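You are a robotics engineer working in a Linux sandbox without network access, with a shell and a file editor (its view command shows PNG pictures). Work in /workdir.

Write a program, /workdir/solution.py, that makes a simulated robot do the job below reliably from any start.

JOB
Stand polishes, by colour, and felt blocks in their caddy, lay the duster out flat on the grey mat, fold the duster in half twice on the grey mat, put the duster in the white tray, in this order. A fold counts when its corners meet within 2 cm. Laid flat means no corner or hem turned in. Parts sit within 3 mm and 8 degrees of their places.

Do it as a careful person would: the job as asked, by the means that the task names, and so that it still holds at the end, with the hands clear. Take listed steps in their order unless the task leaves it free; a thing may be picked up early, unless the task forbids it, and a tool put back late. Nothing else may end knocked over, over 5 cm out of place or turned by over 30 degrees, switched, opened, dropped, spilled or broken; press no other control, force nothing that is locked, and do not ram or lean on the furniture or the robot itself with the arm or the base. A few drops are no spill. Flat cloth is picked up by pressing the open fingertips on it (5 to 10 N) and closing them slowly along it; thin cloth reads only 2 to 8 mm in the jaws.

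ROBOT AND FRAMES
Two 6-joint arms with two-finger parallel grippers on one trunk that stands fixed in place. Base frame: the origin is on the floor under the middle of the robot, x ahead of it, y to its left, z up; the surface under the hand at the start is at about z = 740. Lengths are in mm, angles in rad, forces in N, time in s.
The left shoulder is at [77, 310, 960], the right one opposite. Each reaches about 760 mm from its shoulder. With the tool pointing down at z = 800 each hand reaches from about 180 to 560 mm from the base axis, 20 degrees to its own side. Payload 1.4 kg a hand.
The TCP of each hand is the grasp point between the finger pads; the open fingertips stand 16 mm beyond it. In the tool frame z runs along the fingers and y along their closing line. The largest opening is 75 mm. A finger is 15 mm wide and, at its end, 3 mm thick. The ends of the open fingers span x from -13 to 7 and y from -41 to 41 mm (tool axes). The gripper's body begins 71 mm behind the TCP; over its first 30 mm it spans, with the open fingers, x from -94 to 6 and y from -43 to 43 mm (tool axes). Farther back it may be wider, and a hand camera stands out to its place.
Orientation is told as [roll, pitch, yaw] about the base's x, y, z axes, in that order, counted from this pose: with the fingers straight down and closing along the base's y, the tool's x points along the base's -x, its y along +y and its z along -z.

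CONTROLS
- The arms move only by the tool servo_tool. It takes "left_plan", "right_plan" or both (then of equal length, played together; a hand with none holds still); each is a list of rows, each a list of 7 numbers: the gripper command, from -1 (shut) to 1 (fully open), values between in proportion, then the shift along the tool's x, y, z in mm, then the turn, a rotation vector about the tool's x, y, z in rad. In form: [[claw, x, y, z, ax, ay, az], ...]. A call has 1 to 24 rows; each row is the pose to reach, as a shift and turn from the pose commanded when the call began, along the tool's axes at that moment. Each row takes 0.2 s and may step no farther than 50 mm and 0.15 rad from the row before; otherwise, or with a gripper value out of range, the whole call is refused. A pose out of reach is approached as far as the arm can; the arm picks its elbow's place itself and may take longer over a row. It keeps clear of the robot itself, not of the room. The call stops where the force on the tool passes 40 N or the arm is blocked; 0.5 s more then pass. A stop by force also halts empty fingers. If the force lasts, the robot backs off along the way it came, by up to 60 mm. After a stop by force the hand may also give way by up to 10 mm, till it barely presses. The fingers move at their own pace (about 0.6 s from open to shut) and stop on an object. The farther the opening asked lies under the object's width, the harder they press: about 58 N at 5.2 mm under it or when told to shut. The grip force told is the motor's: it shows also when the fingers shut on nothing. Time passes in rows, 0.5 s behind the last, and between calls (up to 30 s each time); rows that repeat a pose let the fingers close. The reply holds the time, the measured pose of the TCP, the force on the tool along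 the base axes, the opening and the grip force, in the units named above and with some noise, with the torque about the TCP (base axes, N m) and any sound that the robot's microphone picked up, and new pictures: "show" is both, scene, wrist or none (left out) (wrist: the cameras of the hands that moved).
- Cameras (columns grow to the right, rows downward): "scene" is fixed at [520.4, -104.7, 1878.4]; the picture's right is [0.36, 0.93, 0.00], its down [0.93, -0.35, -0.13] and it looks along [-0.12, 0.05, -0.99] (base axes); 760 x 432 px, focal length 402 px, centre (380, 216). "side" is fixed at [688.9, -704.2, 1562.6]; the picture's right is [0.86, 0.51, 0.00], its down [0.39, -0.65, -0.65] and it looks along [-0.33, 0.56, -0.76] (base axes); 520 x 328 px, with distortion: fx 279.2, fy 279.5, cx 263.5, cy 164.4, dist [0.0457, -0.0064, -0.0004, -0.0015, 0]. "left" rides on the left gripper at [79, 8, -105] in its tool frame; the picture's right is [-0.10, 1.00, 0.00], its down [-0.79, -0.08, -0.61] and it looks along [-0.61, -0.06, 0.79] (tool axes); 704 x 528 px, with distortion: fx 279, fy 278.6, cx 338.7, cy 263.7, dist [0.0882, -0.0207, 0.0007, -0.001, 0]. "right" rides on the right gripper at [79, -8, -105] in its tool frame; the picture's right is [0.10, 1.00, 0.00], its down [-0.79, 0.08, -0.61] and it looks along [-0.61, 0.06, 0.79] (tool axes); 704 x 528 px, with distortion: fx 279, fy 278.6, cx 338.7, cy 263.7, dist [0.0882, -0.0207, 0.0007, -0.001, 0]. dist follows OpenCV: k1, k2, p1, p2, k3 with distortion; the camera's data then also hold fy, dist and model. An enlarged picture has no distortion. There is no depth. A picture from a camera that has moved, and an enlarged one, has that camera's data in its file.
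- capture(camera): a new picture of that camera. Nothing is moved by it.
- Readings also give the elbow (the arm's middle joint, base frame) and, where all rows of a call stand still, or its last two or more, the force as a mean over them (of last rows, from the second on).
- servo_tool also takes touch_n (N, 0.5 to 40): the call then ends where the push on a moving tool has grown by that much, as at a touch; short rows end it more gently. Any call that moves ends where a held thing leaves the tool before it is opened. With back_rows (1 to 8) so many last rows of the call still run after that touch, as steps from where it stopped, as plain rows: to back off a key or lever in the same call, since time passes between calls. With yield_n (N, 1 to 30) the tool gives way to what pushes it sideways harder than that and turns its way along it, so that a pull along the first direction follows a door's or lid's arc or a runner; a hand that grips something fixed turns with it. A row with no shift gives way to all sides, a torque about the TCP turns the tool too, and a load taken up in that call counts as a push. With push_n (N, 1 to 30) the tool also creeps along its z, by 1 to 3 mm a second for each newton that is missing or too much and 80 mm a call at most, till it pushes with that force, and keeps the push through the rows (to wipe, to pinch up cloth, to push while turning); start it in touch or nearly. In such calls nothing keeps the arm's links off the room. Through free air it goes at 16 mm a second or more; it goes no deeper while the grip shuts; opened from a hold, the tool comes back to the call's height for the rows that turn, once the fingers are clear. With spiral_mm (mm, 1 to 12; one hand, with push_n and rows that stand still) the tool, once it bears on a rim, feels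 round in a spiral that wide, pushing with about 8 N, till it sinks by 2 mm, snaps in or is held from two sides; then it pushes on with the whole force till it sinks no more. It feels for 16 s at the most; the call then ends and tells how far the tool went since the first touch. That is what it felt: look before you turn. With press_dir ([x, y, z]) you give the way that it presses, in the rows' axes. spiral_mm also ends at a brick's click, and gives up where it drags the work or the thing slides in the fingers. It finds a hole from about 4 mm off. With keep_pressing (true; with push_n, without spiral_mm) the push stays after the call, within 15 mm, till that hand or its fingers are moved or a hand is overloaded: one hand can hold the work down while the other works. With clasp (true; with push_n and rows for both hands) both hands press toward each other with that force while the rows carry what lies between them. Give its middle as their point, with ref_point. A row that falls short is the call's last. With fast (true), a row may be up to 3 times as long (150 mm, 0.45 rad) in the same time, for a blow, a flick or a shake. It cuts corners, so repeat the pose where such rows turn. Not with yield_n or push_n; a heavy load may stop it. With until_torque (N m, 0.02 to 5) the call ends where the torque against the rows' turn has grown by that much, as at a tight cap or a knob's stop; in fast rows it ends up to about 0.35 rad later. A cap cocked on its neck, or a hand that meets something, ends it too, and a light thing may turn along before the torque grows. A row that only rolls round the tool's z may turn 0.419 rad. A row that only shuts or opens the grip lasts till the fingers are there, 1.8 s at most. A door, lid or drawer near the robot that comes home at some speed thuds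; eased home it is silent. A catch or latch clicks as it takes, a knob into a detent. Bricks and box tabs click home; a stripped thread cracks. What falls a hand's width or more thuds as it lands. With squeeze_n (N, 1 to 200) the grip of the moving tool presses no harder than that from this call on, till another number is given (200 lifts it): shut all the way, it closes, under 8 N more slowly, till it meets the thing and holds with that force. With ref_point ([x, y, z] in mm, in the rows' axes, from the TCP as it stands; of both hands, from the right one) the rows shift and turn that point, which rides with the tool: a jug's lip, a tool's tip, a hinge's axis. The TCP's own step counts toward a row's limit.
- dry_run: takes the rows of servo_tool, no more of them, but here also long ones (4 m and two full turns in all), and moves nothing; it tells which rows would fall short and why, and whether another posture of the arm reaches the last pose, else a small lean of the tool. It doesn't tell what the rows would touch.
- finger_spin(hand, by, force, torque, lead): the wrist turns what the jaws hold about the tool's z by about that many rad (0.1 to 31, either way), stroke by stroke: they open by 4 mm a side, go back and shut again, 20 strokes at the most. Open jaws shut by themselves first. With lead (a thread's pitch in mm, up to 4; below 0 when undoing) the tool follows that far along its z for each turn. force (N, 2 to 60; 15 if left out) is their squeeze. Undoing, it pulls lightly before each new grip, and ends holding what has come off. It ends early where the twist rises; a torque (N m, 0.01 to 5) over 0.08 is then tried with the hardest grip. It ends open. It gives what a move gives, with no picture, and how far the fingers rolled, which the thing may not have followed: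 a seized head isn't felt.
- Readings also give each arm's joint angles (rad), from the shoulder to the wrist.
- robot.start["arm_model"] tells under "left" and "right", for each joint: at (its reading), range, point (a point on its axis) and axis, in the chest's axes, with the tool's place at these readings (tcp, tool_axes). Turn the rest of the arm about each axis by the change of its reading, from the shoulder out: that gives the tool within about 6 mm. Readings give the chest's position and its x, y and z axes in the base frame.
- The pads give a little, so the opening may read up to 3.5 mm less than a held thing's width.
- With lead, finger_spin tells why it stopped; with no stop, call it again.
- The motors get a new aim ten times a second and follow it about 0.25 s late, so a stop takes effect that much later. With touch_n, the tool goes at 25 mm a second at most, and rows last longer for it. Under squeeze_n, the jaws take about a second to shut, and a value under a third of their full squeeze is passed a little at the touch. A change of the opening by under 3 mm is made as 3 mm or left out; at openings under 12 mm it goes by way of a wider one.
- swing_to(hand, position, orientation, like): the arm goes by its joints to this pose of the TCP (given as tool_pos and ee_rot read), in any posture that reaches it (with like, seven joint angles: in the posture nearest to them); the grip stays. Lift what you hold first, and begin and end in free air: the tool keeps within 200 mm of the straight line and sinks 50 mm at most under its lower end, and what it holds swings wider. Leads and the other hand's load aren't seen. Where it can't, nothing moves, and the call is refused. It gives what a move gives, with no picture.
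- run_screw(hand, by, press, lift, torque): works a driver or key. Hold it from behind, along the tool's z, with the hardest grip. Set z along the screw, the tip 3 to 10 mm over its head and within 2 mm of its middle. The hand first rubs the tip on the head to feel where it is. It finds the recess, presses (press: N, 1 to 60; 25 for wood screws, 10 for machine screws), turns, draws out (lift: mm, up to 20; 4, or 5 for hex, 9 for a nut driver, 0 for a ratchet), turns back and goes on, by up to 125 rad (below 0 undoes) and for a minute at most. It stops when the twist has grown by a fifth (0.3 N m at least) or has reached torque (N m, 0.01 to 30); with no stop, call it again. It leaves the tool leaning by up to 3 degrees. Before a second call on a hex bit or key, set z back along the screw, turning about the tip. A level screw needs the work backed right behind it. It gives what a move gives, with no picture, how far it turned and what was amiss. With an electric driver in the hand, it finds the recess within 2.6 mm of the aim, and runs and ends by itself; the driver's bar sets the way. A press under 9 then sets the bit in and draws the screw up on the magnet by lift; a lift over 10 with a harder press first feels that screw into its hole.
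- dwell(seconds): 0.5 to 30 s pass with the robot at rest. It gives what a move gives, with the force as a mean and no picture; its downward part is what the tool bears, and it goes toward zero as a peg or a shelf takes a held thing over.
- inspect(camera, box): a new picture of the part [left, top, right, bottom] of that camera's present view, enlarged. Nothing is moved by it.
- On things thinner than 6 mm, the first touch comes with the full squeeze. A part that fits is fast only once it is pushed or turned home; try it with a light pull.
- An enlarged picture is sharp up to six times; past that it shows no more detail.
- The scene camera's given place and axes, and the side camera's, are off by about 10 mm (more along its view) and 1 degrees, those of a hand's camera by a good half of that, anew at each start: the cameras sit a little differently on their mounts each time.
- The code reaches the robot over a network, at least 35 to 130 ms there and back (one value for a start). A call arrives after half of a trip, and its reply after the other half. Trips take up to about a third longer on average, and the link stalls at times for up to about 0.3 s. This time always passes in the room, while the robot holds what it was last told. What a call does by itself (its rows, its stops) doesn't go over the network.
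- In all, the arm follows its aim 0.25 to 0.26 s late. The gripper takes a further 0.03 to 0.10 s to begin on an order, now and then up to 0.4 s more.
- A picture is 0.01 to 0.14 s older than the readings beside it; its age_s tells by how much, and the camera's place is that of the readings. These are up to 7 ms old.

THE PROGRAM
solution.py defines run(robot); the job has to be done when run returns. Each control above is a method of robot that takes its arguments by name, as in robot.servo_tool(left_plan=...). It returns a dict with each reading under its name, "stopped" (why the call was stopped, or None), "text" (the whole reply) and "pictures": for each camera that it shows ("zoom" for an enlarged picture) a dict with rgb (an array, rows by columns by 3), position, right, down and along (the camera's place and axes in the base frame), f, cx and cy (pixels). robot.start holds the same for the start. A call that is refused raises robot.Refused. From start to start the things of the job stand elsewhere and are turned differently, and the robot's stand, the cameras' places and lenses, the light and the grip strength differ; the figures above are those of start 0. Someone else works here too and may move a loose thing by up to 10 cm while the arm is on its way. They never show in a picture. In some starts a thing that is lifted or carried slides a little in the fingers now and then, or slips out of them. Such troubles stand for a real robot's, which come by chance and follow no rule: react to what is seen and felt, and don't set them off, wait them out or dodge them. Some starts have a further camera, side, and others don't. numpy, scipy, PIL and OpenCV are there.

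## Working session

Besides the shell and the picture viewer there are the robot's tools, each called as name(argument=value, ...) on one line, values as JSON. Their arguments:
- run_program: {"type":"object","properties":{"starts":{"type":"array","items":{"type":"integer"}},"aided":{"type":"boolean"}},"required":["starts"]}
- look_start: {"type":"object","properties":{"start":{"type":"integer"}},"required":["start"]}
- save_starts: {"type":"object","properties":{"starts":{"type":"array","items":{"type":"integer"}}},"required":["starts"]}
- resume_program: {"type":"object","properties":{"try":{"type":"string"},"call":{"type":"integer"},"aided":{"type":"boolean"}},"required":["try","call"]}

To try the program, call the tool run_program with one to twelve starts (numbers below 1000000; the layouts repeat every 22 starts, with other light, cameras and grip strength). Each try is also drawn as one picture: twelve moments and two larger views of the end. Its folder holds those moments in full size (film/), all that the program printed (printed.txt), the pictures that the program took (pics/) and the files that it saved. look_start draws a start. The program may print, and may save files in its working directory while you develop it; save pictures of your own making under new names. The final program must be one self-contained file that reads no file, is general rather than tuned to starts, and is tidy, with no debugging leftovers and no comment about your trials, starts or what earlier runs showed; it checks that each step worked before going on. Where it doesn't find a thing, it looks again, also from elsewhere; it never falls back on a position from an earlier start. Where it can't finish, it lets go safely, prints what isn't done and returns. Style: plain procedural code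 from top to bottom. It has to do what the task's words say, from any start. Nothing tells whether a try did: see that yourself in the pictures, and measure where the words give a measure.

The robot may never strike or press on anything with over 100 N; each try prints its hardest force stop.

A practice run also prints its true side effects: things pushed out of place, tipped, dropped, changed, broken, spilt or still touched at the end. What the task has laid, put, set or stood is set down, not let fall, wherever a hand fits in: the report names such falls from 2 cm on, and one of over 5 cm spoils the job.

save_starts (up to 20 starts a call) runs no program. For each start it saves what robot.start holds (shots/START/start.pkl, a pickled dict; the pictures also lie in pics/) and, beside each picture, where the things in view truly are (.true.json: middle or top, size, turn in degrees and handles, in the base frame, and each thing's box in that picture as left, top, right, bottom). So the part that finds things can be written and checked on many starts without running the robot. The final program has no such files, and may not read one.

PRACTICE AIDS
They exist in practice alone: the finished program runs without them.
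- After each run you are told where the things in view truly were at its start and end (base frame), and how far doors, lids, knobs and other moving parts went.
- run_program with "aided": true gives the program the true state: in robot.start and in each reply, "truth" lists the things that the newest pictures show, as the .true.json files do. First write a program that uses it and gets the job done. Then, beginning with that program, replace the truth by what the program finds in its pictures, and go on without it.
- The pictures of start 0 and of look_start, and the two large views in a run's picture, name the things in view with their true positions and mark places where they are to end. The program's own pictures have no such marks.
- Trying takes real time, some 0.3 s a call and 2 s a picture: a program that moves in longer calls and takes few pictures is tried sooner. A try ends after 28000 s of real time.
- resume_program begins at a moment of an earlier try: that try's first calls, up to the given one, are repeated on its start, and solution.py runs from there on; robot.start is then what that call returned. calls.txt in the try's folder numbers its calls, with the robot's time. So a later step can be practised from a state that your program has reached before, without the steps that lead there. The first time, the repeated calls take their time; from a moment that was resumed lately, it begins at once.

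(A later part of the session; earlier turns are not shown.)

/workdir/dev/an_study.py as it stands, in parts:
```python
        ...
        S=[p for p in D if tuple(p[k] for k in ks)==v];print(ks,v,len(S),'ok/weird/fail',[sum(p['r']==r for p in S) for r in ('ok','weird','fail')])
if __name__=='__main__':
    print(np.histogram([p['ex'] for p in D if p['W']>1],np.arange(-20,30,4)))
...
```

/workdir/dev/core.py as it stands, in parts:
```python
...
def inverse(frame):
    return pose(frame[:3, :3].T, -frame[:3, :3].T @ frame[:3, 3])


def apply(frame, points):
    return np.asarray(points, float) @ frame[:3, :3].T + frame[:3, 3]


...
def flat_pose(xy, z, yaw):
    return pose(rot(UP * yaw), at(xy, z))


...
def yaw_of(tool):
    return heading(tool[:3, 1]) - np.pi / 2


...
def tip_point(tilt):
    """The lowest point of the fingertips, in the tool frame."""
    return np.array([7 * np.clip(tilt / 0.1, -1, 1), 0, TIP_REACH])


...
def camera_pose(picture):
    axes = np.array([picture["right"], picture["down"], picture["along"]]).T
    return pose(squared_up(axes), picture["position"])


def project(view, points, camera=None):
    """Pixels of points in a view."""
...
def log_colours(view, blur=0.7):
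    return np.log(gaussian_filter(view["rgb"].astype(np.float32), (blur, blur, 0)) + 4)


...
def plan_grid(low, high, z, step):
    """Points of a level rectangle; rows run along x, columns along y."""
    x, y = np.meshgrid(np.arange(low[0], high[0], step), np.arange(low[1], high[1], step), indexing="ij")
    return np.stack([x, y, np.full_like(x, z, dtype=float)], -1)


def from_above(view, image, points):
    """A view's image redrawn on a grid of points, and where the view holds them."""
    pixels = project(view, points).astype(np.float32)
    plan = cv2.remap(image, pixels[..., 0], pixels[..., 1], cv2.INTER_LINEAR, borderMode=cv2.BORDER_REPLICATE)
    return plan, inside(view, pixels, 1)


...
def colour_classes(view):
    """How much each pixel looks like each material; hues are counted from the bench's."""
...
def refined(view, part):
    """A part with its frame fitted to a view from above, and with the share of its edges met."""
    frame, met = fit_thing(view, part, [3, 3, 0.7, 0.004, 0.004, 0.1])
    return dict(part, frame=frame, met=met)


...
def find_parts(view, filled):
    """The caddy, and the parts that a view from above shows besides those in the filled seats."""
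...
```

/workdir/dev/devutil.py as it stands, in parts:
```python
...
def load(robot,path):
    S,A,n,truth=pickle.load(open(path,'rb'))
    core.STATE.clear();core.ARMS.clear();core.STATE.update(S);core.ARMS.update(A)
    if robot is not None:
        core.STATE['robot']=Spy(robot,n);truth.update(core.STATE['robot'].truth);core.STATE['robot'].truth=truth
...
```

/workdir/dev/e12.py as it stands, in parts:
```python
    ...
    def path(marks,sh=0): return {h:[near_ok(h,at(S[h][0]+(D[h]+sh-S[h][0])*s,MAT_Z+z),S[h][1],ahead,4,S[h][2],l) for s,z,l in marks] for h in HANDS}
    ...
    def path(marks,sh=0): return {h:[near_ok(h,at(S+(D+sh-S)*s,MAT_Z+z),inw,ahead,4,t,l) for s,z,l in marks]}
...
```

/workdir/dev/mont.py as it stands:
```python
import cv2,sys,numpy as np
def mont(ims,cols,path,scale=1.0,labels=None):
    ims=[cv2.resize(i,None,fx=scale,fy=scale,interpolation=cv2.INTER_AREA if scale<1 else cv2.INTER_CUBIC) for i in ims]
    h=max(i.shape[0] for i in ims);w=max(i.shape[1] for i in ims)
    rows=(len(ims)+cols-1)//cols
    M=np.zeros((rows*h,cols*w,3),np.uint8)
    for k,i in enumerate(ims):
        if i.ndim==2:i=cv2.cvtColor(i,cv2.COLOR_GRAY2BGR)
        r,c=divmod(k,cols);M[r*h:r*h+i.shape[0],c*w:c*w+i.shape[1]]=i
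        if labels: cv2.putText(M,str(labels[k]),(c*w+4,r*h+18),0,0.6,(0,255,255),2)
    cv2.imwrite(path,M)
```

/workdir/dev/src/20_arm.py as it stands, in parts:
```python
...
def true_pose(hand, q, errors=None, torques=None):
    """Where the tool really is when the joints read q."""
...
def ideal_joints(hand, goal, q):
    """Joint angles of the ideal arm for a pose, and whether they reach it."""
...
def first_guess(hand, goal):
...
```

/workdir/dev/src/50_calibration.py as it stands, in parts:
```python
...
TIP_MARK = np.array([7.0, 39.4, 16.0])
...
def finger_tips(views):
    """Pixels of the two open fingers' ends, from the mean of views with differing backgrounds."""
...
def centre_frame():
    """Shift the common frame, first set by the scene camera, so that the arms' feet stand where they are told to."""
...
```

View /workdir/out/a.png

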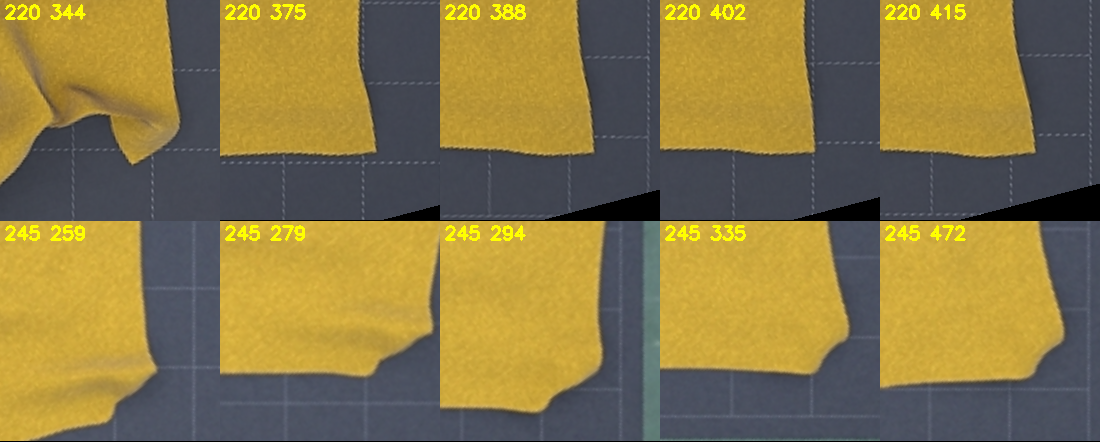

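```bash
cd /workdir/dev; grep -v "LAY\|saved" ../runs/132_start231/dev.txt | cut -c1-230 | sed 's/servo_tool stopped: *//; s/out of reach, approached as far as the arm can//' | head -24; cat ../runs/132_start249/dev.txt | cut -c1-200 | tail -8;  grep -A12 "TURN 0.06" ../runs/132_start238/dev.txt | cut -c1-150; python3 - <<'E'
import sys;sys.path.insert(0,'.')
from full import *
for r in ('132_start231','132_start238','132_start233','132_start241'):
    load(None,'../runs/%s/stocked.pkl'%r)
    for h in HANDS:
        a=ARMS[h];res=np.array([gap(s['pose'],true_pose(h,s['joints'])@a['mount']) for s in a['sightings']])
        print(r[-3:],h,len(res),'q',(a['errors'][:6]*100).round(),'sag',(a['errors'][6:9]*1000).round(1),'foot',I(a['errors'][9:12]),'res',np.abs(res[:,:3]).mean(0).round(1),'mount',(gap(a['told_mount'],a['mount'])*[1,1,1,100,100,100]).round(1))
E
```

```text
[- 0] VAR {'oi': 8}
[60 95] FRAME [-14, 0]
[195 308] PARTS 308
[228 366] call 228 [] ['left hand : row 1 (row 1: the arm is stretched; short by 0.0 mm and 0.105 rad)'] [] 
[268 438] call 268 [] ['left hand : row 1 (row 1: the arm is stretched; short by 0.0 mm and 0.087 rad)'] [] 
[380 649] call 380 [] ["right hand : row 3 (row 3: the arm would meet the robot's body; short by 10.0 mm and 0.035 rad)"] [] 
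[393 674] call 393 [] ["right hand : row 12 (row 12: the arm would meet the robot's body; short by 6.0 mm and 0.017 rad)"] [] 
[394 675] call 394 [] ["right hand : row 2 (row 2: the arm would meet the robot's body; short by 10.0 mm and 0.035 rad)"] [] 
[425 737] LAG r18 l-0
[425 737] EMPTY right
[427 737] TK l [17, 15] [123, -131] 2.0
[429 742] call 429 [] ["right hand : row 1 (row 1: the arm can't take that pose from this posture; short by 0.0 mm and 0.052 rad)"] [] 
[457 792] call 457 [] ["right hand : row 8 (row 8: the arm would meet the robot's body; short by 6.0 mm and 0.017 rad)"] [] 
[458 793] call 458 [] ["right hand : row 1 (row 1: the arm would meet the robot's body; short by 3.0 mm and 0.017 rad)"] [] 
[462 802] call 462 [] ["right hand : row 6 (row 6: the arm would meet the robot's body; short by 7.0 mm and 0.035 rad)"] [] 
[489 848] LAG r2 l-3
[489 848] EMPTY right
[491 848] TK l [16, 14] [125, -129] 2.7
[493 852] call 493 [] ["right hand : row 1 (row 1: the arm can't take that pose from this posture; short by 0.0 mm and 0.07 rad)"] [] 
[506 876] call 506 [] ["right hand : row 7 (row 7: the arm would meet the robot's body; short by 6.0 mm and 0.017 rad)"] [] 
[507 877] call 507 [] ["right hand : row 1 (row 1: the arm would meet the robot's body; short by 4.0 mm and 0.017 rad)"] [] 
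[538 939] LAG r31 l-20
[538 939] EMPTY right
[538 939] EMPTY left
[- 0] VAR {'oi': 6}
[60 93] saved cal
[60 93] FRAME [-2, -3]
[192 296] call 192 servo_tool stopped: in row 5 (left hand): the held thing left the tool; the commanded pose is now the measured one [[-0.504, 0.597, 0.0, 1.599, 0.482, 1.658, 0.096]] [] [] ['move_pa
[349 607] moves 7
[315 545] TURN 0.06 True
[317 545] saved turned
[317 545] TB0 [[-7, -5], [-7, -2]]
[328 567] LAG l-3 r2
[328 567] EMPTY right
[339 592] call 339 servo_tool stopped: in row 20 (right hand): the arm was blocked; the commanded pose is now the measured one [[0.323, 1.138, 0.0, 0.
[351 613] saved turned
[351 613] TB0 [[-7, -6], [-4, 2]]
[362 634] LAG l-2 r-11
[364 634] TK r [4, 13] [143, 145, -145, -120] 2.1
[368 644] S [47, 28] TF 19,-137 67,70 -29,-164 =253 W (2.1, 2.1)
[376 659] call 376 servo_tool stopped:  [] ['left hand out of reach, approached as far as the arm can: row 7 (row 7: the arm would meet the other arm;
[379 662] pulled -37 9,-140 67,64 -32,-157 =243
231 left 9 q [-1.  2. -2.  8. -2.  2.] sag [0.3 0.  6.3] foot [-1, 2, -5] res [1.1 0.9 0.3] mount [  7.5  -6.  -12.    0.2   0.    0.2]
231 right 9 q [-0.  2.  1.  5. -2. -3.] sag [ 0.6 -0.8  4.5] foot [1, -2, -4] res [0.6 0.6 0.4] mount [0. 0. 0. 0. 0. 0.]
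238 left 9 q [-1. -0.  1.  0. -6. -3.] sag [0.7 1.2 6.8] foot [27, 2, 1] res [0.5 0.6 0.4] mount [ 0.6  0.5  3.7  0.1  0.1 -0.2]
238 right 8 q [ -1.   6.  -6. -12.   3.  -2.] sag [-0.4 -1.3  3. ] foot [-27, -2, -1] res [1.9 1.2 0.7] mount [-2.6 -0.1 -1.   0.  -0.1 -0.1]
233 left 9 q [ 0. -0.  1. -0. -1. -4.] sag [ 0.9 -0.4  6.7] foot [-1, 0, 0] res [0.5 1.7 0.7] mount [ 5.4  5.3 -7.6 -0.3  0.   0.2]
233 right 9 q [-0. -1.  1.  1.  0.  3.] sag [0.7 0.8 4.1] foot [1, 0, -4] res [0.5 0.5 0.4] mount [  1.6  -5.1 -10.6   0.2  -0.1  -0.1]
241 left 9 q [1. 0. 1. 4. 2. 4.] sag [ 0.9 -0.3  6.5] foot [3, -1, -3] res [0.5 0.7 0.4] mount [-2.   3.9  2.6 -0.4 -0.   0.3]
241 right 9 q [ 2.  1.  0.  1.  6. -4.] sag [0.8 0.2 6.3] foot [-3, 1, -2] res [0.6 0.5 0.3] mount [-0.6  3.3 -2.  -0.3 -0.   0.2]
```

```bash
cd /workdir/dev; sed -n 70,103p src/50_calibration.py; grep -n "TIP_MARK =" -B2 -A2 src/*.py; cat > t_m.py <<'E'
import sys;sys.path.insert(0,'.')
from full import *
import json,glob
from PIL import Image
from mont import *
ims=[];lab=[]
for r in sorted(glob.glob('../runs/1[23]*/cal.pkl')):
    r=r[:-8];load(None,r+'/cal.pkl')
    for h in HANDS:
        a=ARMS[h]
        if np.abs(a['mount']-a['told_mount']).max()>1e-6: continue
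        fs=sorted(glob.glob(r+'/pics/*_%s.png'%h));fs=[f for f in fs if 0<int(f.split('/')[-1][:3])<64][:9]
        vs=[dict(json.load(open(f[:-4]+'.json')),rgb=np.array(Image.open(f).convert('RGB')),hand=h) for f in fs]
        t=core.finger_tips(vs);p=project(vs[0],[TIP_MARK,TIP_MARK*[1,-1,1]],a['told_mount']);print(r[-12:],h,len(vs),t,p.ravel())
        im=np.median([v['rgb'] for v in vs],0).astype(np.uint8)[...,::-1].copy()
        for q in p: cv2.circle(im,tuple(np.round(q).astype(int).tolist()),2,(0,0,255),-1)
        if t is not None:
            for q in t: cv2.circle(im,tuple(np.round(q).astype(int).tolist()),2,(0,255,0),-1)
        ims.append(cv2.resize(im[190:330,220:460],None,fx=2,fy=2));lab.append(r[-12:]+h)
mont(ims,2,'/workdir/out/a.png',1,lab)
E
python3 t_m.py
```

```text
    raise Unfinished("the grey mat was not found")


def finger_tips(views):
    """Pixels of the two open fingers' ends, from the mean of views with differing backgrounds."""
    light = np.log(np.mean([view["rgb"].mean(-1) for view in views], axis=0) + 4)
    tips = []
    for side in (1, -1):
        guess = project(views[0], TIP_MARK * [1, side, 1], ARMS[views[0]["hand"]]["told_mount"])
        left, top = np.round(guess).astype(int) - 30
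        patch = cv2.resize(light[top:top + 60, left:left + 60], None, fx=4, fy=4, interpolation=cv2.INTER_CUBIC)
        dark = patch < (np.percentile(patch, 3) + np.median(patch[:60])) / 2
        labels = cv2.connectedComponents(dark.astype(np.uint8))[1]
        bottom = labels[-1][labels[-1] > 0]
        if not len(bottom):
            return None
        rows, columns = np.nonzero(labels == np.bincount(bottom).argmax())
        end = rows < rows.min() + 10
        tips.append([left + (columns[end].mean() + 0.5) / 4 - 0.5, top + rows.min() / 4 - 0.5])
    return np.array(tips)


def fit_mount(hand, views):
    """Find where the hand's camera really sits relative to the fingers."""
    arm, tips = ARMS[hand], finger_tips(views)
    if tips is not None:
        marks = [TIP_MARK, TIP_MARK * [1, -1, 1]]
        prior = np.array([4, 4, 4, 0.006, 0.006, 0.006])
        fit = least_squares(lambda s: np.r_[
            (project(views[0], marks, nudged(arm["told_mount"], s)) - tips).ravel() / 0.5, s / prior], np.zeros(6))
        if fit.cost < 15:
            arm["mount"] = nudged(arm["told_mount"], fit.x)


src/50_calibration.py-2-
src/50_calibration.py-3-# Where the very ends of the open fingers show, in the tool frame.
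src/50_calibration.py:4:TIP_MARK = np.array([7.0, 39.4, 16.0])
src/50_calibration.py-5-
src/50_calibration.py-6-
125_start231 right 6 [[433.7 227. ]
 [245.6 209.2]] [417.2 238.6 259.3 225.4]
130_start231 right 6 [[433.7 227. ]
 [245.6 209.5]] [417.2 238.6 259.3 225.4]
132_start231 right 6 [[433.7 227. ]
 [245.7 209.2]] [417.2 238.6 259.3 225.4]
```

View /workdir/out/a.png

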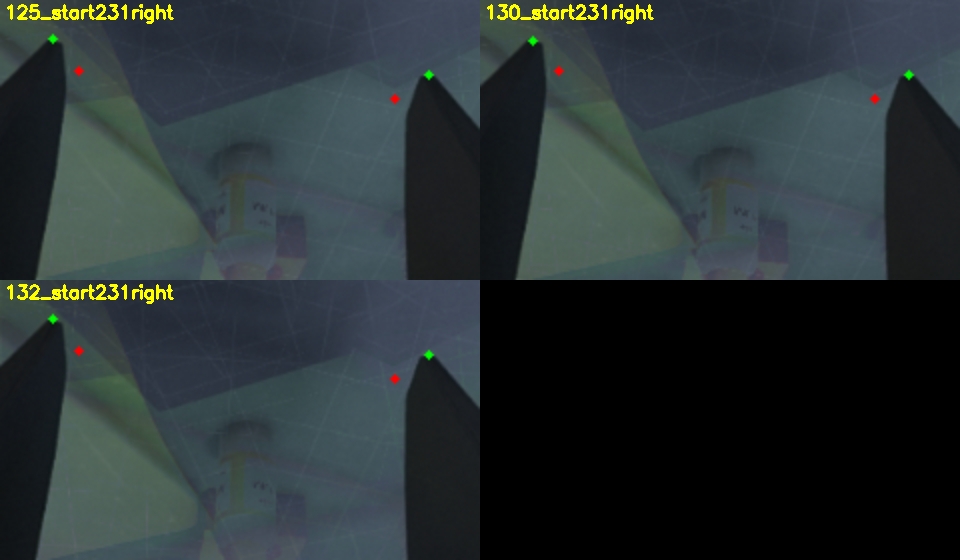

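```bash
cd /workdir/dev; sed -n 95,197p src/64_parts_handling.py; python3 - <<'E'
import cv2,glob
from mont import *
fs=sorted(glob.glob('/workdir/runs/132_start249/film/*.png'))[4:12]
mont([cv2.resize(cv2.imread(f),(400,250)) for f in fs],3,'/workdir/out/a.png',1,[f.split('/')[-1] for f in fs])
E
```

```text
        if width("left") < span + 3.5:
            set_jaws({"left": span + play}, 3)
    move({"left": [shifted(where("left"), UP * HOVER)]}, 12)


def entry_path(kind, seat, lean):
    """Frames that lead a part into a seat corner first, sweep that corner to the walls, and right the part."""
    rim, side = CADDY_SIZE[2] - SEAT_Z, np.sign(lean)
    corner = at(side * (FELT_SIZE[:2] / 2 if kind == "felt" else BOTTLE_RADIUS * 0.7), 0)
    return [seat @ pose(rot([-lean[1] * share, lean[0] * share, 0]), corner + at(side * aside, z)) @ pose(place=-corner)
            for aside, z, share in ((-5, rim + 7, 1), (-5, rim - 7, 1), (3, rim - 10, 1), (1, rim - 18, 0.4), (0, -4, 0))]


def entry_paths(plan, seat, hold, obstacles):
    """The tool's ways into a seat, the best first. A bottle's rounded foot is first tried upright."""
    kind, balls, paths = plan["part"]["kind"], hand_spheres("left", plan["span"]), []
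    leans = [(size, np.array(signs) * FULL_LEAN * size) for size in (1, 0.6) for signs in itertools.product((1, -1), repeat=2)]
    for size, lean in [(0 if kind == "felt" else 2, np.zeros(2)), *leans]:
        tools = [frame @ inverse(hold) for frame in entry_path(kind, seat, lean)]
        clear = min(room(balls, tool, obstacles) for tool in tools)
        elbow = min(joints_for("left", tool)[0][2] for tool in tools[:3])
        if clear > -1 and all(in_reach("left", tool, 0.02) for tool in tools[:3]):
            paths.append((10 * size + min(clear, 4) + 10 * min(elbow, 0.9), tools))
    return [tools for _, tools in sorted(paths, key=lambda path: -path[0])]


def seat_part(plan, hold, caddy, filled):
    """Lower the held part into its seat, aiming by the hand's camera. Gives its hold, and whether it went in."""
    kind = plan["part"]["kind"]
    seat = inverse(caddy) @ plan["put"] @ inverse(plan["take"]) @ plan["part"]["frame"]
    seat = flat_pose([SEATS[plan["seat"]], 0], SEAT_Z, heading(seat[:3, 0]))
    for attempt in range(4):
        view = hand_view("left")
        hold = held_frame(view, kind, hold, knocked=attempt > 0)
        hiding = [{"kind": kind, "frame": where("left") @ hold}] + seated_parts(caddy, filled)
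        frame, met = fit_thing(view, {"kind": "caddy", "frame": caddy}, [6, 6, 2, 0.01, 0.01, 0.03], hiding)
        log_fit("caddy", {"kind": "caddy", "frame": caddy}, frame, met)
        caddy = frame
        paths = entry_paths(plan, caddy @ seat, hold, obstacles_of(caddy, plan["others"]))
        if met < 0.5 or not holding() or not paths:
            break
        tools = paths[attempt % min(len(paths), 3)]
        bring(tools[0], 8)
        log_aim(plan, hold, caddy)
        move({"left": tools[1:4]}, 3)
        log("probe %.1f" % (where("left")[2, 3] - tools[3][2, 3]), STATE["reply"]["left_force"])
        if where("left")[2, 3] - tools[3][2, 3] < 11:
            move({"left": tools[4:]}, 5)
            log_aim(plan, hold, caddy)
            if where("left")[2, 3] - tools[4][2, 3] < 13:
                return hold, True
        move({"left": [shifted(where("left"), UP * (tools[0][2, 3] + 8 - where("left")[2, 3]))]}, 8)
    return hold, False


def set_aside(kind, hold, goal):
    """Set the held part down at a frame, over which it hangs."""
    tool = goal @ inverse(held_frame(hand_view("left"), kind, hold))
    bring(shifted(tool, UP * 10), within=2)
    move({"left": [shifted(tool, -UP * 5)]}, 4)


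def move_part(plan, caddy, filled):
    """Carry out a planned move and tell whether the part was taken; a seat that it fills is added to the list."""
    part, span, obstacles = plan["part"], plan["span"], obstacles_of(caddy, plan["others"])
    hold = take_part(plan, obstacles)
    if hold is None:
        move({"left": [raised("left", where("left"), plan["take"][2, 3] + HOVER)]}, 15)
        return False
    shape = part_balls(part)
    balls = np.vstack([hand_spheres("left", span), np.c_[apply(hold, shape[:, :3]), shape[:, 3]]])
    move({"left": [shifted(where("left"), UP * 12)]}, 8)
    fly(shifted(plan["put"], UP * 42), balls, obstacles, 25)
    goal = plan["put"] @ inverse(plan["take"]) @ part["frame"]
    if plan["seat"] and holding():
        hold, seated = seat_part(plan, hold, caddy, filled)
        filled += [plan["seat"]] * seated
        if not seated and holding():
            spins = [pose(rot(UP * yaw)) @ inverse(hold) for yaw in np.arange(0, 6.2, 0.3)]
            rests = [best_grip(pose(place=spot), spins, span + PUT_PLAY, obstacles) for spot in spare_spots(obstacles)]
            goal = next((rest[1] @ hold for rest in rests if rest), part["frame"])
            fly(shifted(goal @ inverse(hold), UP * 30), balls, obstacles, 25)
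    if plan["seat"] not in filled and holding():
        set_aside(part["kind"], hold, goal)
    release(span)
    return True


def stock_caddy():
    """Stand the three polishes and the two felt blocks in their seats."""
    filled, missed = [], []
    for _ in range(20):
        caddy, loose = survey(filled)
        log("survey", filled, ["%s%s %.2f" % (p["kind"], "" if stands(p["frame"]) else " LYING", p["met"]) for p in loose])
        if len(filled) == len(SEATS):
            STATE["standing"] = obstacles_of(caddy, seated_parts(caddy, filled))
            return
        plan = caddy is not None and (next_move(loose, caddy, filled, missed) or next_move(loose, caddy, filled))
        if plan:
            missed = [] if move_part(plan, caddy, filled) else missed + [centre_of(plan["part"])]
    raise Unfinished("not all of the polishes and felt blocks stand in the caddy")
```

View /workdir/out/a.png

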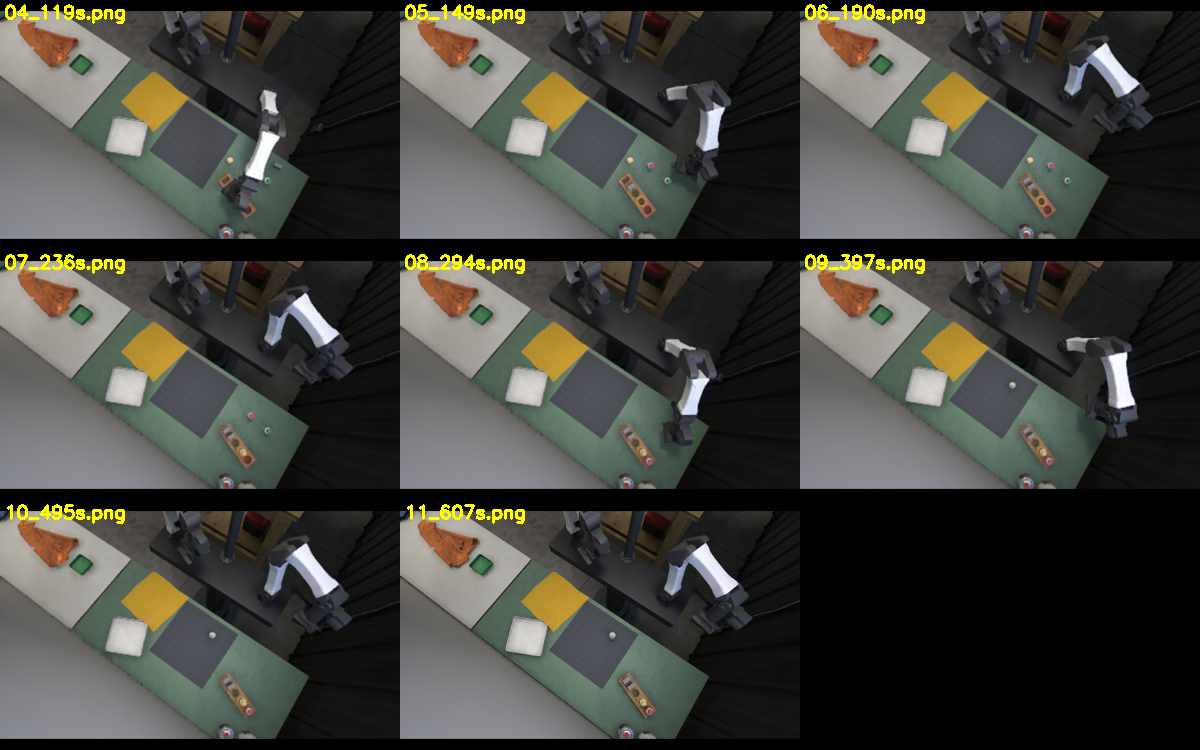

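```bash
cd /workdir/dev; sed -n 1,170p src/60_parts_survey.py; grep -n "def spare_spots" -A10 src/62_parts_planning.py; ls ../runs/132_start249/pics | tail -12 | tr '\n' ' '
```

```text
# ---------------------------------------------------------------- finding the parts

PLAN_STEP = 1.5


def ramp(values, start, end):
    return np.clip((values - start) / (end - start), 0, 1)


def colour_classes(view):
    """How much each pixel looks like each material; hues are counted from the bench's."""
    logs, middle = log_colours(view), STATE["mat"][:2, 3]
    hues = np.stack([logs[..., 0] - logs[..., 1], logs[..., 1] - logs[..., 2], logs.mean(-1)], -1)
    plan, seen = from_above(view, hues, plan_grid(middle + [-190, -600], middle + [300, 600], BENCH_Z, 10))
    bench = plan[seen & (plan[..., 0] < -0.08)]
    warm, sunny, light = np.moveaxis(hues - (np.median(bench, axis=0) if len(bench) else 0), -1, 0)
    grey = ramp(np.abs(warm - 0.18), 0.12, 0.07) * ramp(np.abs(sunny + 0.13), 0.14, 0.09)
    return {"red": ramp(warm - 1.2 * sunny, 0.45, 0.65) * ramp(sunny, 0.12, 0.04),
            "yellow": ramp(sunny - 0.4 * warm + 0.1 * ramp(light, 0.3, 0.7), 0.1, 0.22) * ramp(warm, 0.05, 0.2),
            "green": ramp(warm - 0.5 * sunny, -0.15, -0.32),
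            "wood": ramp(warm, 0.28, 0.38) * ramp(sunny, -0.02, 0.06) * ramp(sunny, 0.5, 0.35),
            "grey": grey * ramp(light, -0.35, -0.1), "white": grey * ramp(light, 0.1, 0.4)}


def parts_area():
    middle = STATE["mat"][:2, 3]
    return middle + [-235, -40], middle + [260, 660]


def pattern_points(half, yaw, step=PLAN_STEP):
    """The points of a square template, in the axes of a thing turned by yaw."""
    count = int(half / step) + 1
    return plan_grid([-count] * 2, [count + 1] * 2, 0, 1.0) @ rot(UP * yaw) * step


def mean_under(plan, pattern):
    return fftconvolve(plan.astype(np.float32), pattern[::-1, ::-1].astype(np.float32), "same") / int(pattern.sum())


def best_places(scores, points, least, apart):
    """Up to four peaks over a least score in a stack of score maps, as (score, map's index, place)."""
    top = scores.max(0)
    for _ in range(4):
        spot = np.unravel_index(top.argmax(), top.shape)
        if top[spot] > least:
            yield top[spot], scores[:, spot[0], spot[1]].argmax(), points[spot]
        top = np.where(np.linalg.norm(points - points[spot], axis=-1) < apart, -9, top)


def find_caddy(view, classes):
    """The caddy's frame, its x running from the red hole to the slots; or None."""
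    step = 2 * PLAN_STEP
    points = plan_grid(*parts_area(), BENCH_Z + CADDY_SIZE[2], step)
    plans = {name: np.multiply(*from_above(view, classes[name], points)) for name in ("wood", *COLOURS)}
    solid, yaws, scores = sum(plans.values()).clip(0, 1), np.radians(np.arange(0, 180, 4)), []
    for yaw in yaws:
        beyond = (np.abs(pattern_points(135, yaw, step)[..., :2]) - CADDY_SIZE[:2] / 2).max(-1)
        scores.append(mean_under(solid, beyond < 0) - 0.5 * mean_under(plans["wood"], (beyond > 2) & (beyond < 10)))

    def colours_met(frame):
        return sum(sample(classes[name], project(view, apply(frame, plan_grid(
            (SEATS[name] - 24, -24), (SEATS[name] + 24, 24), CADDY_SIZE[2], 2.0)))).mean() for name in COLOURS)

    for _, index, place in best_places(np.array(scores), points, 0.2, 15):
        guess = max((flat_pose(place, BENCH_Z, yaws[index] + turn) for turn in (0, np.pi)), key=colours_met)
        frame, met = fit_thing(view, {"kind": "caddy", "frame": guess}, [6, 6, 0.3, 0.001, 0.001, 0.04])
        if met > 0.55 and colours_met(frame) > 0.15:
            return flat_pose(frame[:2, 3], BENCH_Z, heading(frame[:3, 0]))
    return None


def lying_frame(middle, yaw, length, edgewise=False):
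    """The frame of a part that lies with its top toward yaw, and its x (or else its y) upright."""
    turn = rot(UP * yaw) @ rot([0, np.pi / 2, 0]) @ rot(UP * np.pi / 2 * edgewise)
    return pose(turn, middle - turn[:, 2] * length / 2)


def refined(view, part):
    """A part with its frame fitted to a view from above, and with the share of its edges met."""
    frame, met = fit_thing(view, part, [3, 3, 0.7, 0.004, 0.004, 0.1])
    return dict(part, frame=frame, met=met)


def standing_guess(view, kind, top, yaw, caddy):
    """Where a part stands whose top, were it on the bench, shows at a place: in a seat, on the caddy or beside it."""
    ray = (top - view["pose"][:3, 3]) / (view["pose"][2, 3] - top[2])
    seated, perched = (apply(inverse(caddy), top - ray * foot)[:2] for foot in (SEAT_Z, CADDY_SIZE[2]))
    if any(np.linalg.norm(seated - [x, 0]) < 8 for x in SEATS.values()):
        foot = SEAT_Z
    else:
        foot = CADDY_SIZE[2] * (np.abs(perched) < CADDY_SIZE[:2] / 2 - 5).all()
    return {"kind": kind, "frame": flat_pose(top - ray * foot, BENCH_Z + foot, yaw)}


def find_bottle(view, classes, colour, caddy):
    """The bottle with a cap of this colour, standing or lying; or None."""
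    points = plan_grid(*parts_area(), BENCH_Z + BOTTLE_HEIGHT, PLAN_STEP)
    plan = np.multiply(*from_above(view, classes[colour], points))
    radii = np.linalg.norm(pattern_points(20, 0), axis=-1)
    scores = mean_under(plan, radii < 9) - mean_under(plan, (radii > 15) & (radii < 19))
    body = plan_grid((-1, -12), (0, 13), 0, 3.0)[0][:, None] + np.linspace((0, 0, 4), (0, 0, 70), 20)
    found = []
    for _, _, cap in best_places(scores[None], points, 0.25, 30):
        low_cap = cap + (cap - view["pose"][:3, 3]) / (view["pose"][2, 3] - cap[2]) * (BOTTLE_HEIGHT - BOTTLE_RADIUS)
        lying = [lying_frame(low_cap - at(38 * direction(yaw), 0), yaw, BOTTLE_HEIGHT) for yaw in np.arange(0, 6.28, 0.1)]
        whites = [sample(classes["white"], project(view, apply(frame, body))).mean() for frame in lying]
        guesses = [standing_guess(view, colour, cap, 0, caddy)]
        guesses += [{"kind": colour, "frame": lying[np.argmax(whites)]}] * int(max(whites) > 0.4)
        found += [part for part in (refined(view, guess) for guess in guesses) if part["met"] > 0.52]
        if any(part["met"] > 0.68 for part in found):
            break
    return max(found, key=lambda part: part["met"], default=None)


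def felt_faces(view, greys, upright):
    """Places where a felt block's upper face seems to lie, with this axis of it upright."""
    points = plan_grid(*parts_area(), BENCH_Z + FELT_SIZE[upright], PLAN_STEP)
    grey = np.multiply(*from_above(view, greys, points))
    logs = from_above(view, log_colours(view, 1.0), points)[0]
    slopes = np.gradient(2.0 * logs - logs.mean(-1, keepdims=True), axis=(0, 1))
    yaws = np.radians(np.arange(0, 180, 10))
    edges = [ramp(np.linalg.norm(slopes[0] * float(np.cos(yaw)) + slopes[1] * float(np.sin(yaw)), axis=-1), 0.02, 0.12)
             for yaw in yaws]
    half, scores = np.delete(FELT_SIZE, upright) / 2, []
    for index, yaw in enumerate(yaws):
        offsets = pattern_points(np.linalg.norm(half) + 2, yaw)[..., :2]
        beyond = np.abs(offsets) - half
        sides = [mean_under(edges[(index + 9 * axis) % 18], (np.abs(beyond[..., axis]) < 1.2)
                            & (beyond[..., 1 - axis] < -2) & (offsets[..., axis] * sign > 0))
                 for axis in (0, 1) for sign in (1, -1)]
        scores.append(mean_under(grey, beyond.max(-1) < -1.5) * (np.mean(sides, 0) + np.min(sides, 0)) / 2)
    return [(score, yaws[index], top) for score, index, top in best_places(np.array(scores), points, 0.35, 22)]


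def find_felts(view, classes, caddy, others, count):
    """So many felt blocks, standing or lying, apart from some other parts."""
    greys, found, felts = classes["grey"] * ~silhouette(view, others, 1), [], []
    for upright in (2, 1, 0):
        if sum(score > 1.45 for score, _ in felts) >= count:
            break
        for score, yaw, top in felt_faces(view, greys, upright):
            lying = lying_frame(top - UP * FELT_SIZE[upright] / 2, yaw + np.pi / 2, FELT_SIZE[2], upright == 1)
            part = refined(view, standing_guess(view, "felt", top, yaw, caddy) if upright == 2
                           else {"kind": "felt", "frame": lying})
            found.append((score + part["met"], part))
        felts = []
        for score, part in sorted(found, key=lambda pair: -pair[0]):
            if score > 1.0 and all(np.linalg.norm(centre_of(part) - centre_of(other)) > 38 for _, other in felts):
                felts.append((score, part))
    return [part for _, part in felts[:count]]


def seat_of(part, caddy):
    """The seat that a part stands in, if it is one meant for it."""
    return next((seat for seat in SEATS if kind_for(seat) == part["kind"] and part["frame"][2, 2] > 0.98
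                 and np.linalg.norm(part["frame"][:3, 3] - seat_frame(caddy, seat)[:3, 3]) < 8), None)


def find_parts(view, filled):
    """The caddy, and the parts that a view from above shows besides those in the filled seats."""
    classes = colour_classes(view)
    caddy = find_caddy(view, classes)
    if caddy is None:
        return None, []
    wanted = [kind_for(seat) for seat in SEATS if seat not in filled]
    bottles = [part for part in (find_bottle(view, classes, colour, caddy) for colour in COLOURS if colour in wanted) if part]
    others = bottles + seated_parts(caddy, filled)
    return caddy, bottles + find_felts(view, classes, caddy, others, wanted.count("felt"))


94:def spare_spots(obstacles):
95-    """Free places on the mat where a part can wait."""
96-    spots = [at([ahead, STATE["mat"][1, 3] + aside], MAT_Z) for ahead in (385, 330) for aside in (70, 130, 0)]
97-    return [spot for spot in spots if room(np.array([[0, 0, 40, 55.0]]), pose(place=spot), obstacles) > 0]
98-
99-
100-def goals_for(part, caddy, free_seats, obstacles):
101-    """Where a part may go next, as (seat, frame): first into the caddy, else to the mat for a better grip."""
102-    spots, frame = spare_spots(obstacles), part["frame"]
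103-    if stands(frame):
104-        seats = [seat for seat in free_seats if kind_for(seat) == part["kind"]]
375_left.json 375_left.png 377_left.json 377_left.png 379_zoom.json 379_zoom.png 381_left.json 381_left.png 384_left.json 384_left.png 386_left.json 386_left.png 
```

```bash
cd /workdir/dev; sed -n 104,164p src/62_parts_planning.py; grep -n "def survey" -A32 src/6*.py | cut -d- -f3- | cut -c1-150; cat > t_s.py <<'E'
import sys;sys.path.insert(0,'.')
from full import *
import json,glob
from PIL import Image
r='../runs/132_start249';load(None,r+'/cal.pkl');core.centre_frame() if 0 else None
f=r+'/pics/379_zoom.png';v=dict(json.load(open(f[:-4]+'.json')),rgb=np.array(Image.open(f).convert('RGB')));v['pose']=STATE['scene']['pose']
cl=colour_classes(v);p=project(v,np.array([388,188,832.])+[-2,-3,0]);x,y=np.round(p).astype(int);print(p,cl['green'][y-8:y+9:2,x-8:x+9:2].round(1));L=log_colours(v)[y-2:y+3,x-2:x+3].mean((0,1));print(L)
c,l=find_parts(v,[k for k in SEATS if k!='green']);print(c[:3,3],[(p['kind'],p['frame'][:3,3],p['met']) for p in l])
for z in (740,742):
  for dx in (0,2): print(refined(v,{'kind':'green','frame':flat_pose([386+dx,185],z,0)})['met'])
cv2.imwrite('/workdir/out/a.png',cv2.resize(v['rgb'][max(y-60,0):y+60,x-80:x+80,::-1],None,fx=3,fy=3))
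E
python3 t_s.py
```

```text
        seats = [seat for seat in free_seats if kind_for(seat) == part["kind"]]
        seats.sort(key=lambda seat: -np.linalg.norm(seat_frame(caddy, seat)[:2, 3] - ARMS["left"]["points"][0, :2]))
        waiting = any(np.linalg.norm(spot - frame[:3, 3]) < 15 for spot in spots) or part["kind"] != "felt"
        return ([(seat, seat_frame(caddy, seat)) for seat in seats],
                [(None, flat_pose(spot, MAT_Z, heading(caddy[:3, 0]))) for spot in spots[:3] if not waiting])
    rise = UP * (centre_of(part)[2] - hull_points(part)[:, 2].min())
    lying = [(spot, rot(UP * (bearing_to("left", spot) + swing - heading(frame[:3, 2]))) @ frame[:3, :3])
             for spot in spots[:2] for swing in (np.pi, 1.75, -1.75)]
    return ([(None, flat_pose(spot, MAT_Z, yaw)) for spot in spots[:2] for yaw in (0, 0.8, 1.6, 2.4)],
            [(None, pose(turn, spot + rise - turn[:, 2] * part_height(part) / 2)) for spot, turn in lying])


def next_move(loose, caddy, filled, missed=()):
    """Choose the next move: the low felt blocks go before the bottles, and the bottle beside them last.

    Parts at places where the hand has just missed are passed over.
    """
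    free_seats = [seat for seat in SEATS if seat not in filled]
    fresh = [part for part in loose if all(np.linalg.norm(centre_of(part) - place) > 8 for place in missed)]
    for kind in ("felt", "yellow", "red", "green"):
        moves = []
        for rank, part in itertools.product((0, 1), (part for part in fresh if part["kind"] == kind)):
            others = [other for other in loose if other is not part] + seated_parts(caddy, filled)
            obstacles = obstacles_of(caddy, others)
            for seat, goal in goals_for(part, caddy, free_seats, obstacles)[rank]:
                plan = plan_move(part, goal, obstacles)
                if plan and plan["merit"] > 1:
                    return dict(plan, seat=seat, others=others)
                moves += [dict(plan, seat=seat, others=others)] if plan else []
        if moves:
            return max(moves, key=lambda plan: plan["merit"])
    return None


def swinging_path(hand, start, end):
    """Poses in a straight line whose heading turns the way that the wrist can."""
    twists = [wrapped(yaw_of(tool) - bearing_to(hand, tool[:3, 3])) for tool in (start, end)]
    swing = twists[1] - twists[0] + wrapped(bearing_to(hand, end[:3, 3]) - bearing_to(hand, start[:3, 3]))
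    unswung = nudged(end, np.r_[0, 0, 0, -UP * swing])
    turn = np.linalg.norm(gap(start, unswung)[3:])
    count = int(max(np.linalg.norm(end[:3, 3] - start[:3, 3]) / 15, abs(swing) / 0.1, turn / 0.1, 1))
    return [nudged(blend(start, unswung, share), np.r_[0, 0, 0, UP * swing * share])
            for share in np.linspace(0, 1, count + 1)[1:]]


def route(hand, start, end, balls, obstacles):
    """The lowest way up, across and down that stays in reach and clear of obstacles; failing that, the roomiest."""
    obstacles, ways = obstacles + [bench_block()], []
    slack = [max(0, 11 - room(balls, tool, obstacles)) for tool in (start, end)]
    for height in max(start[2, 3], end[2, 3]) + np.arange(0, 181, 15):
        first, last = raised(hand, start, height), raised(hand, end, height)
        across = [raised(hand, tool, height) for tool in swinging_path(hand, first, last)[2:-1:3]]
        path = [start, first, *across, last, end]
        extras = [slack[0], *[0] * (len(across) + 1), slack[1]]
        ways.append((min(room(balls, blend(a, b, share), obstacles) + extra for a, b, extra in zip(path, path[1:], extras)
                         for share in np.linspace(0, 1, int(rows_between(a, b, 12)) + 2)), path[1:]))
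        if ways[-1][0] > 9:
            break
    return max(ways, key=lambda way: way[0])[1]


src/64_parts_handling.py:31:def survey(filled):
    """The caddy and the loose parts; seats found filled are added to the list."""
    caddy, loose = None, []
    for view in overviews():
        frame, parts = find_parts(view, filled)
        if frame is not None:
            caddy = frame
            filled += {seat_of(part, caddy) for part in parts} - {None, *filled}
            wanted = [kind_for(seat) for seat in SEATS if seat not in filled]
            for part in parts:
                alike = [other for other in loose if other["kind"] == part["kind"]]
                if (not seat_of(part, caddy) and len(alike) < wanted.count(part["kind"])
                        and all(np.linalg.norm(centre_of(part) - centre_of(other)) > 25 for other in loose)):
                    loose.append(part)
            if len(loose) >= len(wanted):
                break
    return caddy, loose


def take_part(plan, obstacles):
    """Close the left hand on a part, aiming by its camera. Gives the part's frame in the tool's, or None."""
    part, span, tool = dict(plan["part"]), plan["span"], plan["take"]
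    set_jaws({"left": span + TAKE_PLAY})
    fly(shifted(tool, UP * HOVER), hand_spheres("left", span + TAKE_PLAY), obstacles + part_blocks(part))
    for spread in [[5, 5, 2, 0.01, 0.01, 0.1], [2.5, 2.5, 1.5, 0.01, 0.01, 0.04]][:1 + stands(part["frame"])]:
        view = hand_view("left")
        away = [np.linalg.norm((centre_of(thing) - view["pose"][:3, 3])[:2]) for thing in (part, *plan["others"])]
        hiding = [other for other, far in zip(plan["others"], away[1:]) if far < away[0] or not stands(part["frame"])]
        frame, met = fit_thing(view, part, spread, hiding)
        log_fit("take", part, frame, met)
        if met < 0.45:
            return None
        if part["kind"] != "felt" and stands(frame):
[292. 101.] [[0. 0. 0. 0. 0. 0. 0. 0. 0.]
 [0. 0. 0. 0. 0. 0. 0. 0. 0.]
 [0. 0. 0. 0. 0. 0. 0. 0. 0.]
 [0. 0. 0. 0. 0. 0. 0. 0. 0.]
 [0. 0. 0. 0. 0. 0. 0. 0. 0.]
 [0. 0. 0. 0. 0. 0. 0. 0. 0.]
 [0. 0. 0. 0. 0. 0. 0. 0. 0.]
 [0. 0. 0. 0. 0. 0. 0. 0. 0.]
 [0. 0. 0. 0. 0. 0. 0. 0. 0.]]
[5.2 5.4 5.2]
[577.8 477.5 740. ] []
0.7946092604028062
0.794190673510732
0.7934050610985193
0.7931104535675573
```

View /workdir/out/a.png

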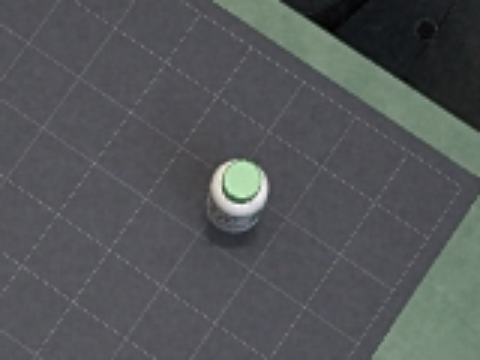

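```bash
cd /workdir/dev; for d in ../runs/1{0,1,2,3}[0-9]_*; do n=$(grep -c "TB0" $d/dev.txt 2>/dev/null); if [ "${n:-0}" -ge 2 ] && grep -q "F2" $d/dev.txt; then echo "${d##*/}: $(sed -n '/TB0/,/F2/p' $d/dev.txt | grep -E "TB0|F2|EMPTY|TK| S " | sed 's/^\[[0-9]* [0-9]*\] //; s/\[//g; s/\]//g; s/, /,/g' | cut -c1-44 | tr '\n' '|')"; fi; done | cut -c1-330; ls t_*.py | tr '\n' ' '
```

```text
125_start221: TB0 -1,-4,-4,-1|TK r 0,15 133,135,-135,-132 4.6|TB0 -2,-4,-3,-2|TK r -5,10 130,133,-137,-132 4.3|TB0 -1,-5,-1,0|TK r -2,9 130,129,-138,-137 4.1|S 7,3 TF -10,-13 6,-17 -1,-17 =17 W (1.9,3.8|F2 -9,-12 5,-16 -1,-17 =17|
125_start230: TB0 -4,-2,-6,0|TK r 71,1 115,121,-151,-151 2.9|TB0 -3,-4,-1,2|TK r 6,16 132,134,-133,-132 4.4|S 9,10 TN -3,-7 4,3 -9,-6 =16 W (2.3,4.2)|S 9,10 TN -4,-6 4,3 -10,-5 =16|S 10,10 TN -4,-6 4,3 -9,-6 =16|F2 -5,-5 4,3 -8,-5 =14|
130_start233: TB0 -4,-5,-6,2|EMPTY left|TK r 10,13 128,132,-138,-138 4.1|TB0 4,-5,5,13|TK r 10,42 131,129,-129,-135 3.2|TB0 5,-7,5,6|TK r 13,10 128,124,-139,-138 3.8|S 18,15 TN -11,-18 7,-2 -1,-6 =23 W (2.3,3.8|S 6,8 TN -1,-13 5,-5 3,-6 =13|F2 -1,-14 6,-5 2,-5 =14|
130_start236: TB0 1,-4,-10,4|EMPTY left|TK r 9,14 134,134,-133,-132 2.6|TB0 0,-4,3,18|TK r 8,16 134,134,-129,-131 4.8|S 1,1 BN -1,19 5,14 -1,19 =19 W (2.8,2.6)|F2 -1,18 5,13 0,18 =18|
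130_start237: TB0 -2,-2,-9,2|TK r 7,31 130,134,-119,-113 2.6|TB0 -5,1,-2,10|TK r 2,20 128,135,-120,-122 3.0|S 1,1 BF -6,-4 -4,-41 -14,-32 =41 W (2.2,2.6|F2 -6,-3 -3,-40 -12,-31 =40|
131_start224: TB0 -4,-1,-4,0|TK r 9,34 134,138,-130,-132 3.2|TB0 -1,-4,-1,1|TK r 8,12 131,134,-135,-132 4.9|S 3,3 BN -9,-1 3,3 -7,1 =13 W (2.0,4.8)|F2 -8,-1 2,2 -7,1 =11|
131_start229: TB0 -5,-6,-4,2|TK r 11,79 130,137,-129,-132 2.9|TB0 1,-9,2,2|TK r 11,11 133,134,-132,-131 4.1|S 12,13 TF -5,5 5,8 -7,-4 =17 W (1.9,4.1)|S 7,12 TF -3,6 5,7 -1,-5 =13|S 8,13 TF -4,6 4,6 -3,-6 =14|F2 -3,6 4,6 -3,-6 =14|
131_start233: TB0 -4,-6,-5,2|EMPTY left|TK r 1,12 129,130,-140,-133 3.2|TB0 -1,-6,-1,6|TK r -1,9 130,132,-138,-136 4.6|S 3,1 BF -9,-18 7,-21 -1,-19 =22 W (2.0,4.6)|F2 -10,-19 7,-21 -2,-19 =22|
132_start238: TB0 -7,-5,-7,-2|EMPTY right|TB0 -7,-6,-4,2|TK r 4,13 143,145,-145,-120 2.1|S 47,28 TF 19,-137 67,70 -29,-164 =253 W (2.|S 49,24 TF 8,-140 67,64 -41,-163 =252|S 1,1 TN -32,-143 63,49 -72,-146 =237|F2 -31,-143 64,49 -71,-155 =245|
132_start247: TB0 -2,-6,-3,1|TK r 9,79 130,134,-129,-132 3.0|TB0 3,-7,4,1|TK r 10,13 131,128,-128,-130 4.9|S 8,4 TF -7,-3 3,-16 -4,-19 =20 W (1.9,4.6)|F2 -7,-3 4,-16 -3,-19 =19|
t_.py t_gap.py t_m.py t_pin.py t_s.py 
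```

```bash
cd /workdir/dev; grep -n "def keep" -A6 e*.py | head -9; cat > t_k.py <<'E'
import sys;sys.path.insert(0,'.')
from full import *
import json,glob,re,pickle
from PIL import Image
from mont import *
def samples():
  for r in sorted(glob.glob('../runs/1[23][0-9]_*')):
    if r.endswith('start10') and '120' not in r or '130_' in r: continue
    try: L=open(r+'/dev.txt').read().split('\n')
    except: continue
    k=[i for i,l in enumerate(L) if '] F2' in l]
    if not k: continue
    tk=[l for l in L[:k[0]] if 'TK r' in l][-1];n=int(tk[1:].split()[0]);F=[int(x) for x in re.findall(r'-?\d+',L[k[0]].split('F2')[1])]
    if F[6]>60: continue
    load(None,r+'/turned.pkl');fs=sorted(glob.glob(r+'/pics/*_right.png'));f=fs[-1]
    v=dict(json.load(open(f[:-4]+'.json')),rgb=np.array(Image.open(f).convert('RGB')),hand='right');a=ARMS['right']
    T=camera_pose(v)@inverse(a['told_mount']);q=ideal_joints('right',T,first_guess('right',T))[0];W=true_pose('right',q);v['pose']=W@a['mount']
    yield r[-12:].replace('_start',' '),v,W,F,[int(x) for x in re.findall(r'-?\d+',tk.split('TK r')[1])[:6]]
if __name__=='__main__':
  S=list(samples());pickle.dump(S,open('tk.pkl','wb'));print(len(S));ims=[];lab=[]
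  for n,v,W,F,tk in S[-6:]:
    fr=flat_pose(apply(W,tip_point(1)),0,yaw_of(W));im,ok=from_above(v,v['rgb'],apply(fr,plan_grid((-30,-185),(230,186),745,1.)))
    ims+=[cv2.resize(v['rgb'][...,::-1],(371,260)),(im*ok[...,None])[...,::-1].astype(np.uint8)];lab+=[n,str(F[:6])]
  mont(ims[:8],4,'/workdir/out/a.png',1,lab[:8])
E
python3 t_k.py
```

```text
e7.py:27:def keep(name,d):
e7.py-28-    REC[name]=dict(view=d['view'],outline=d['outline'],c=d['corners'],true=corners(),m=STATE['mat'][:2,3]);pickle.dump(REC,open('rec.pkl','wb'));pic(name,d);save(name)
e7.py-29-def guarded(f):
e7.py-30-    def run(robot):
e7.py-31-        try: f(robot)
e7.py-32-        except Exception: log('EXC',traceback.format_exc()[-250:].replace('\n','|'))
e7.py-33-    return run
--
exp.py:5:def keepkp(h):
23
```

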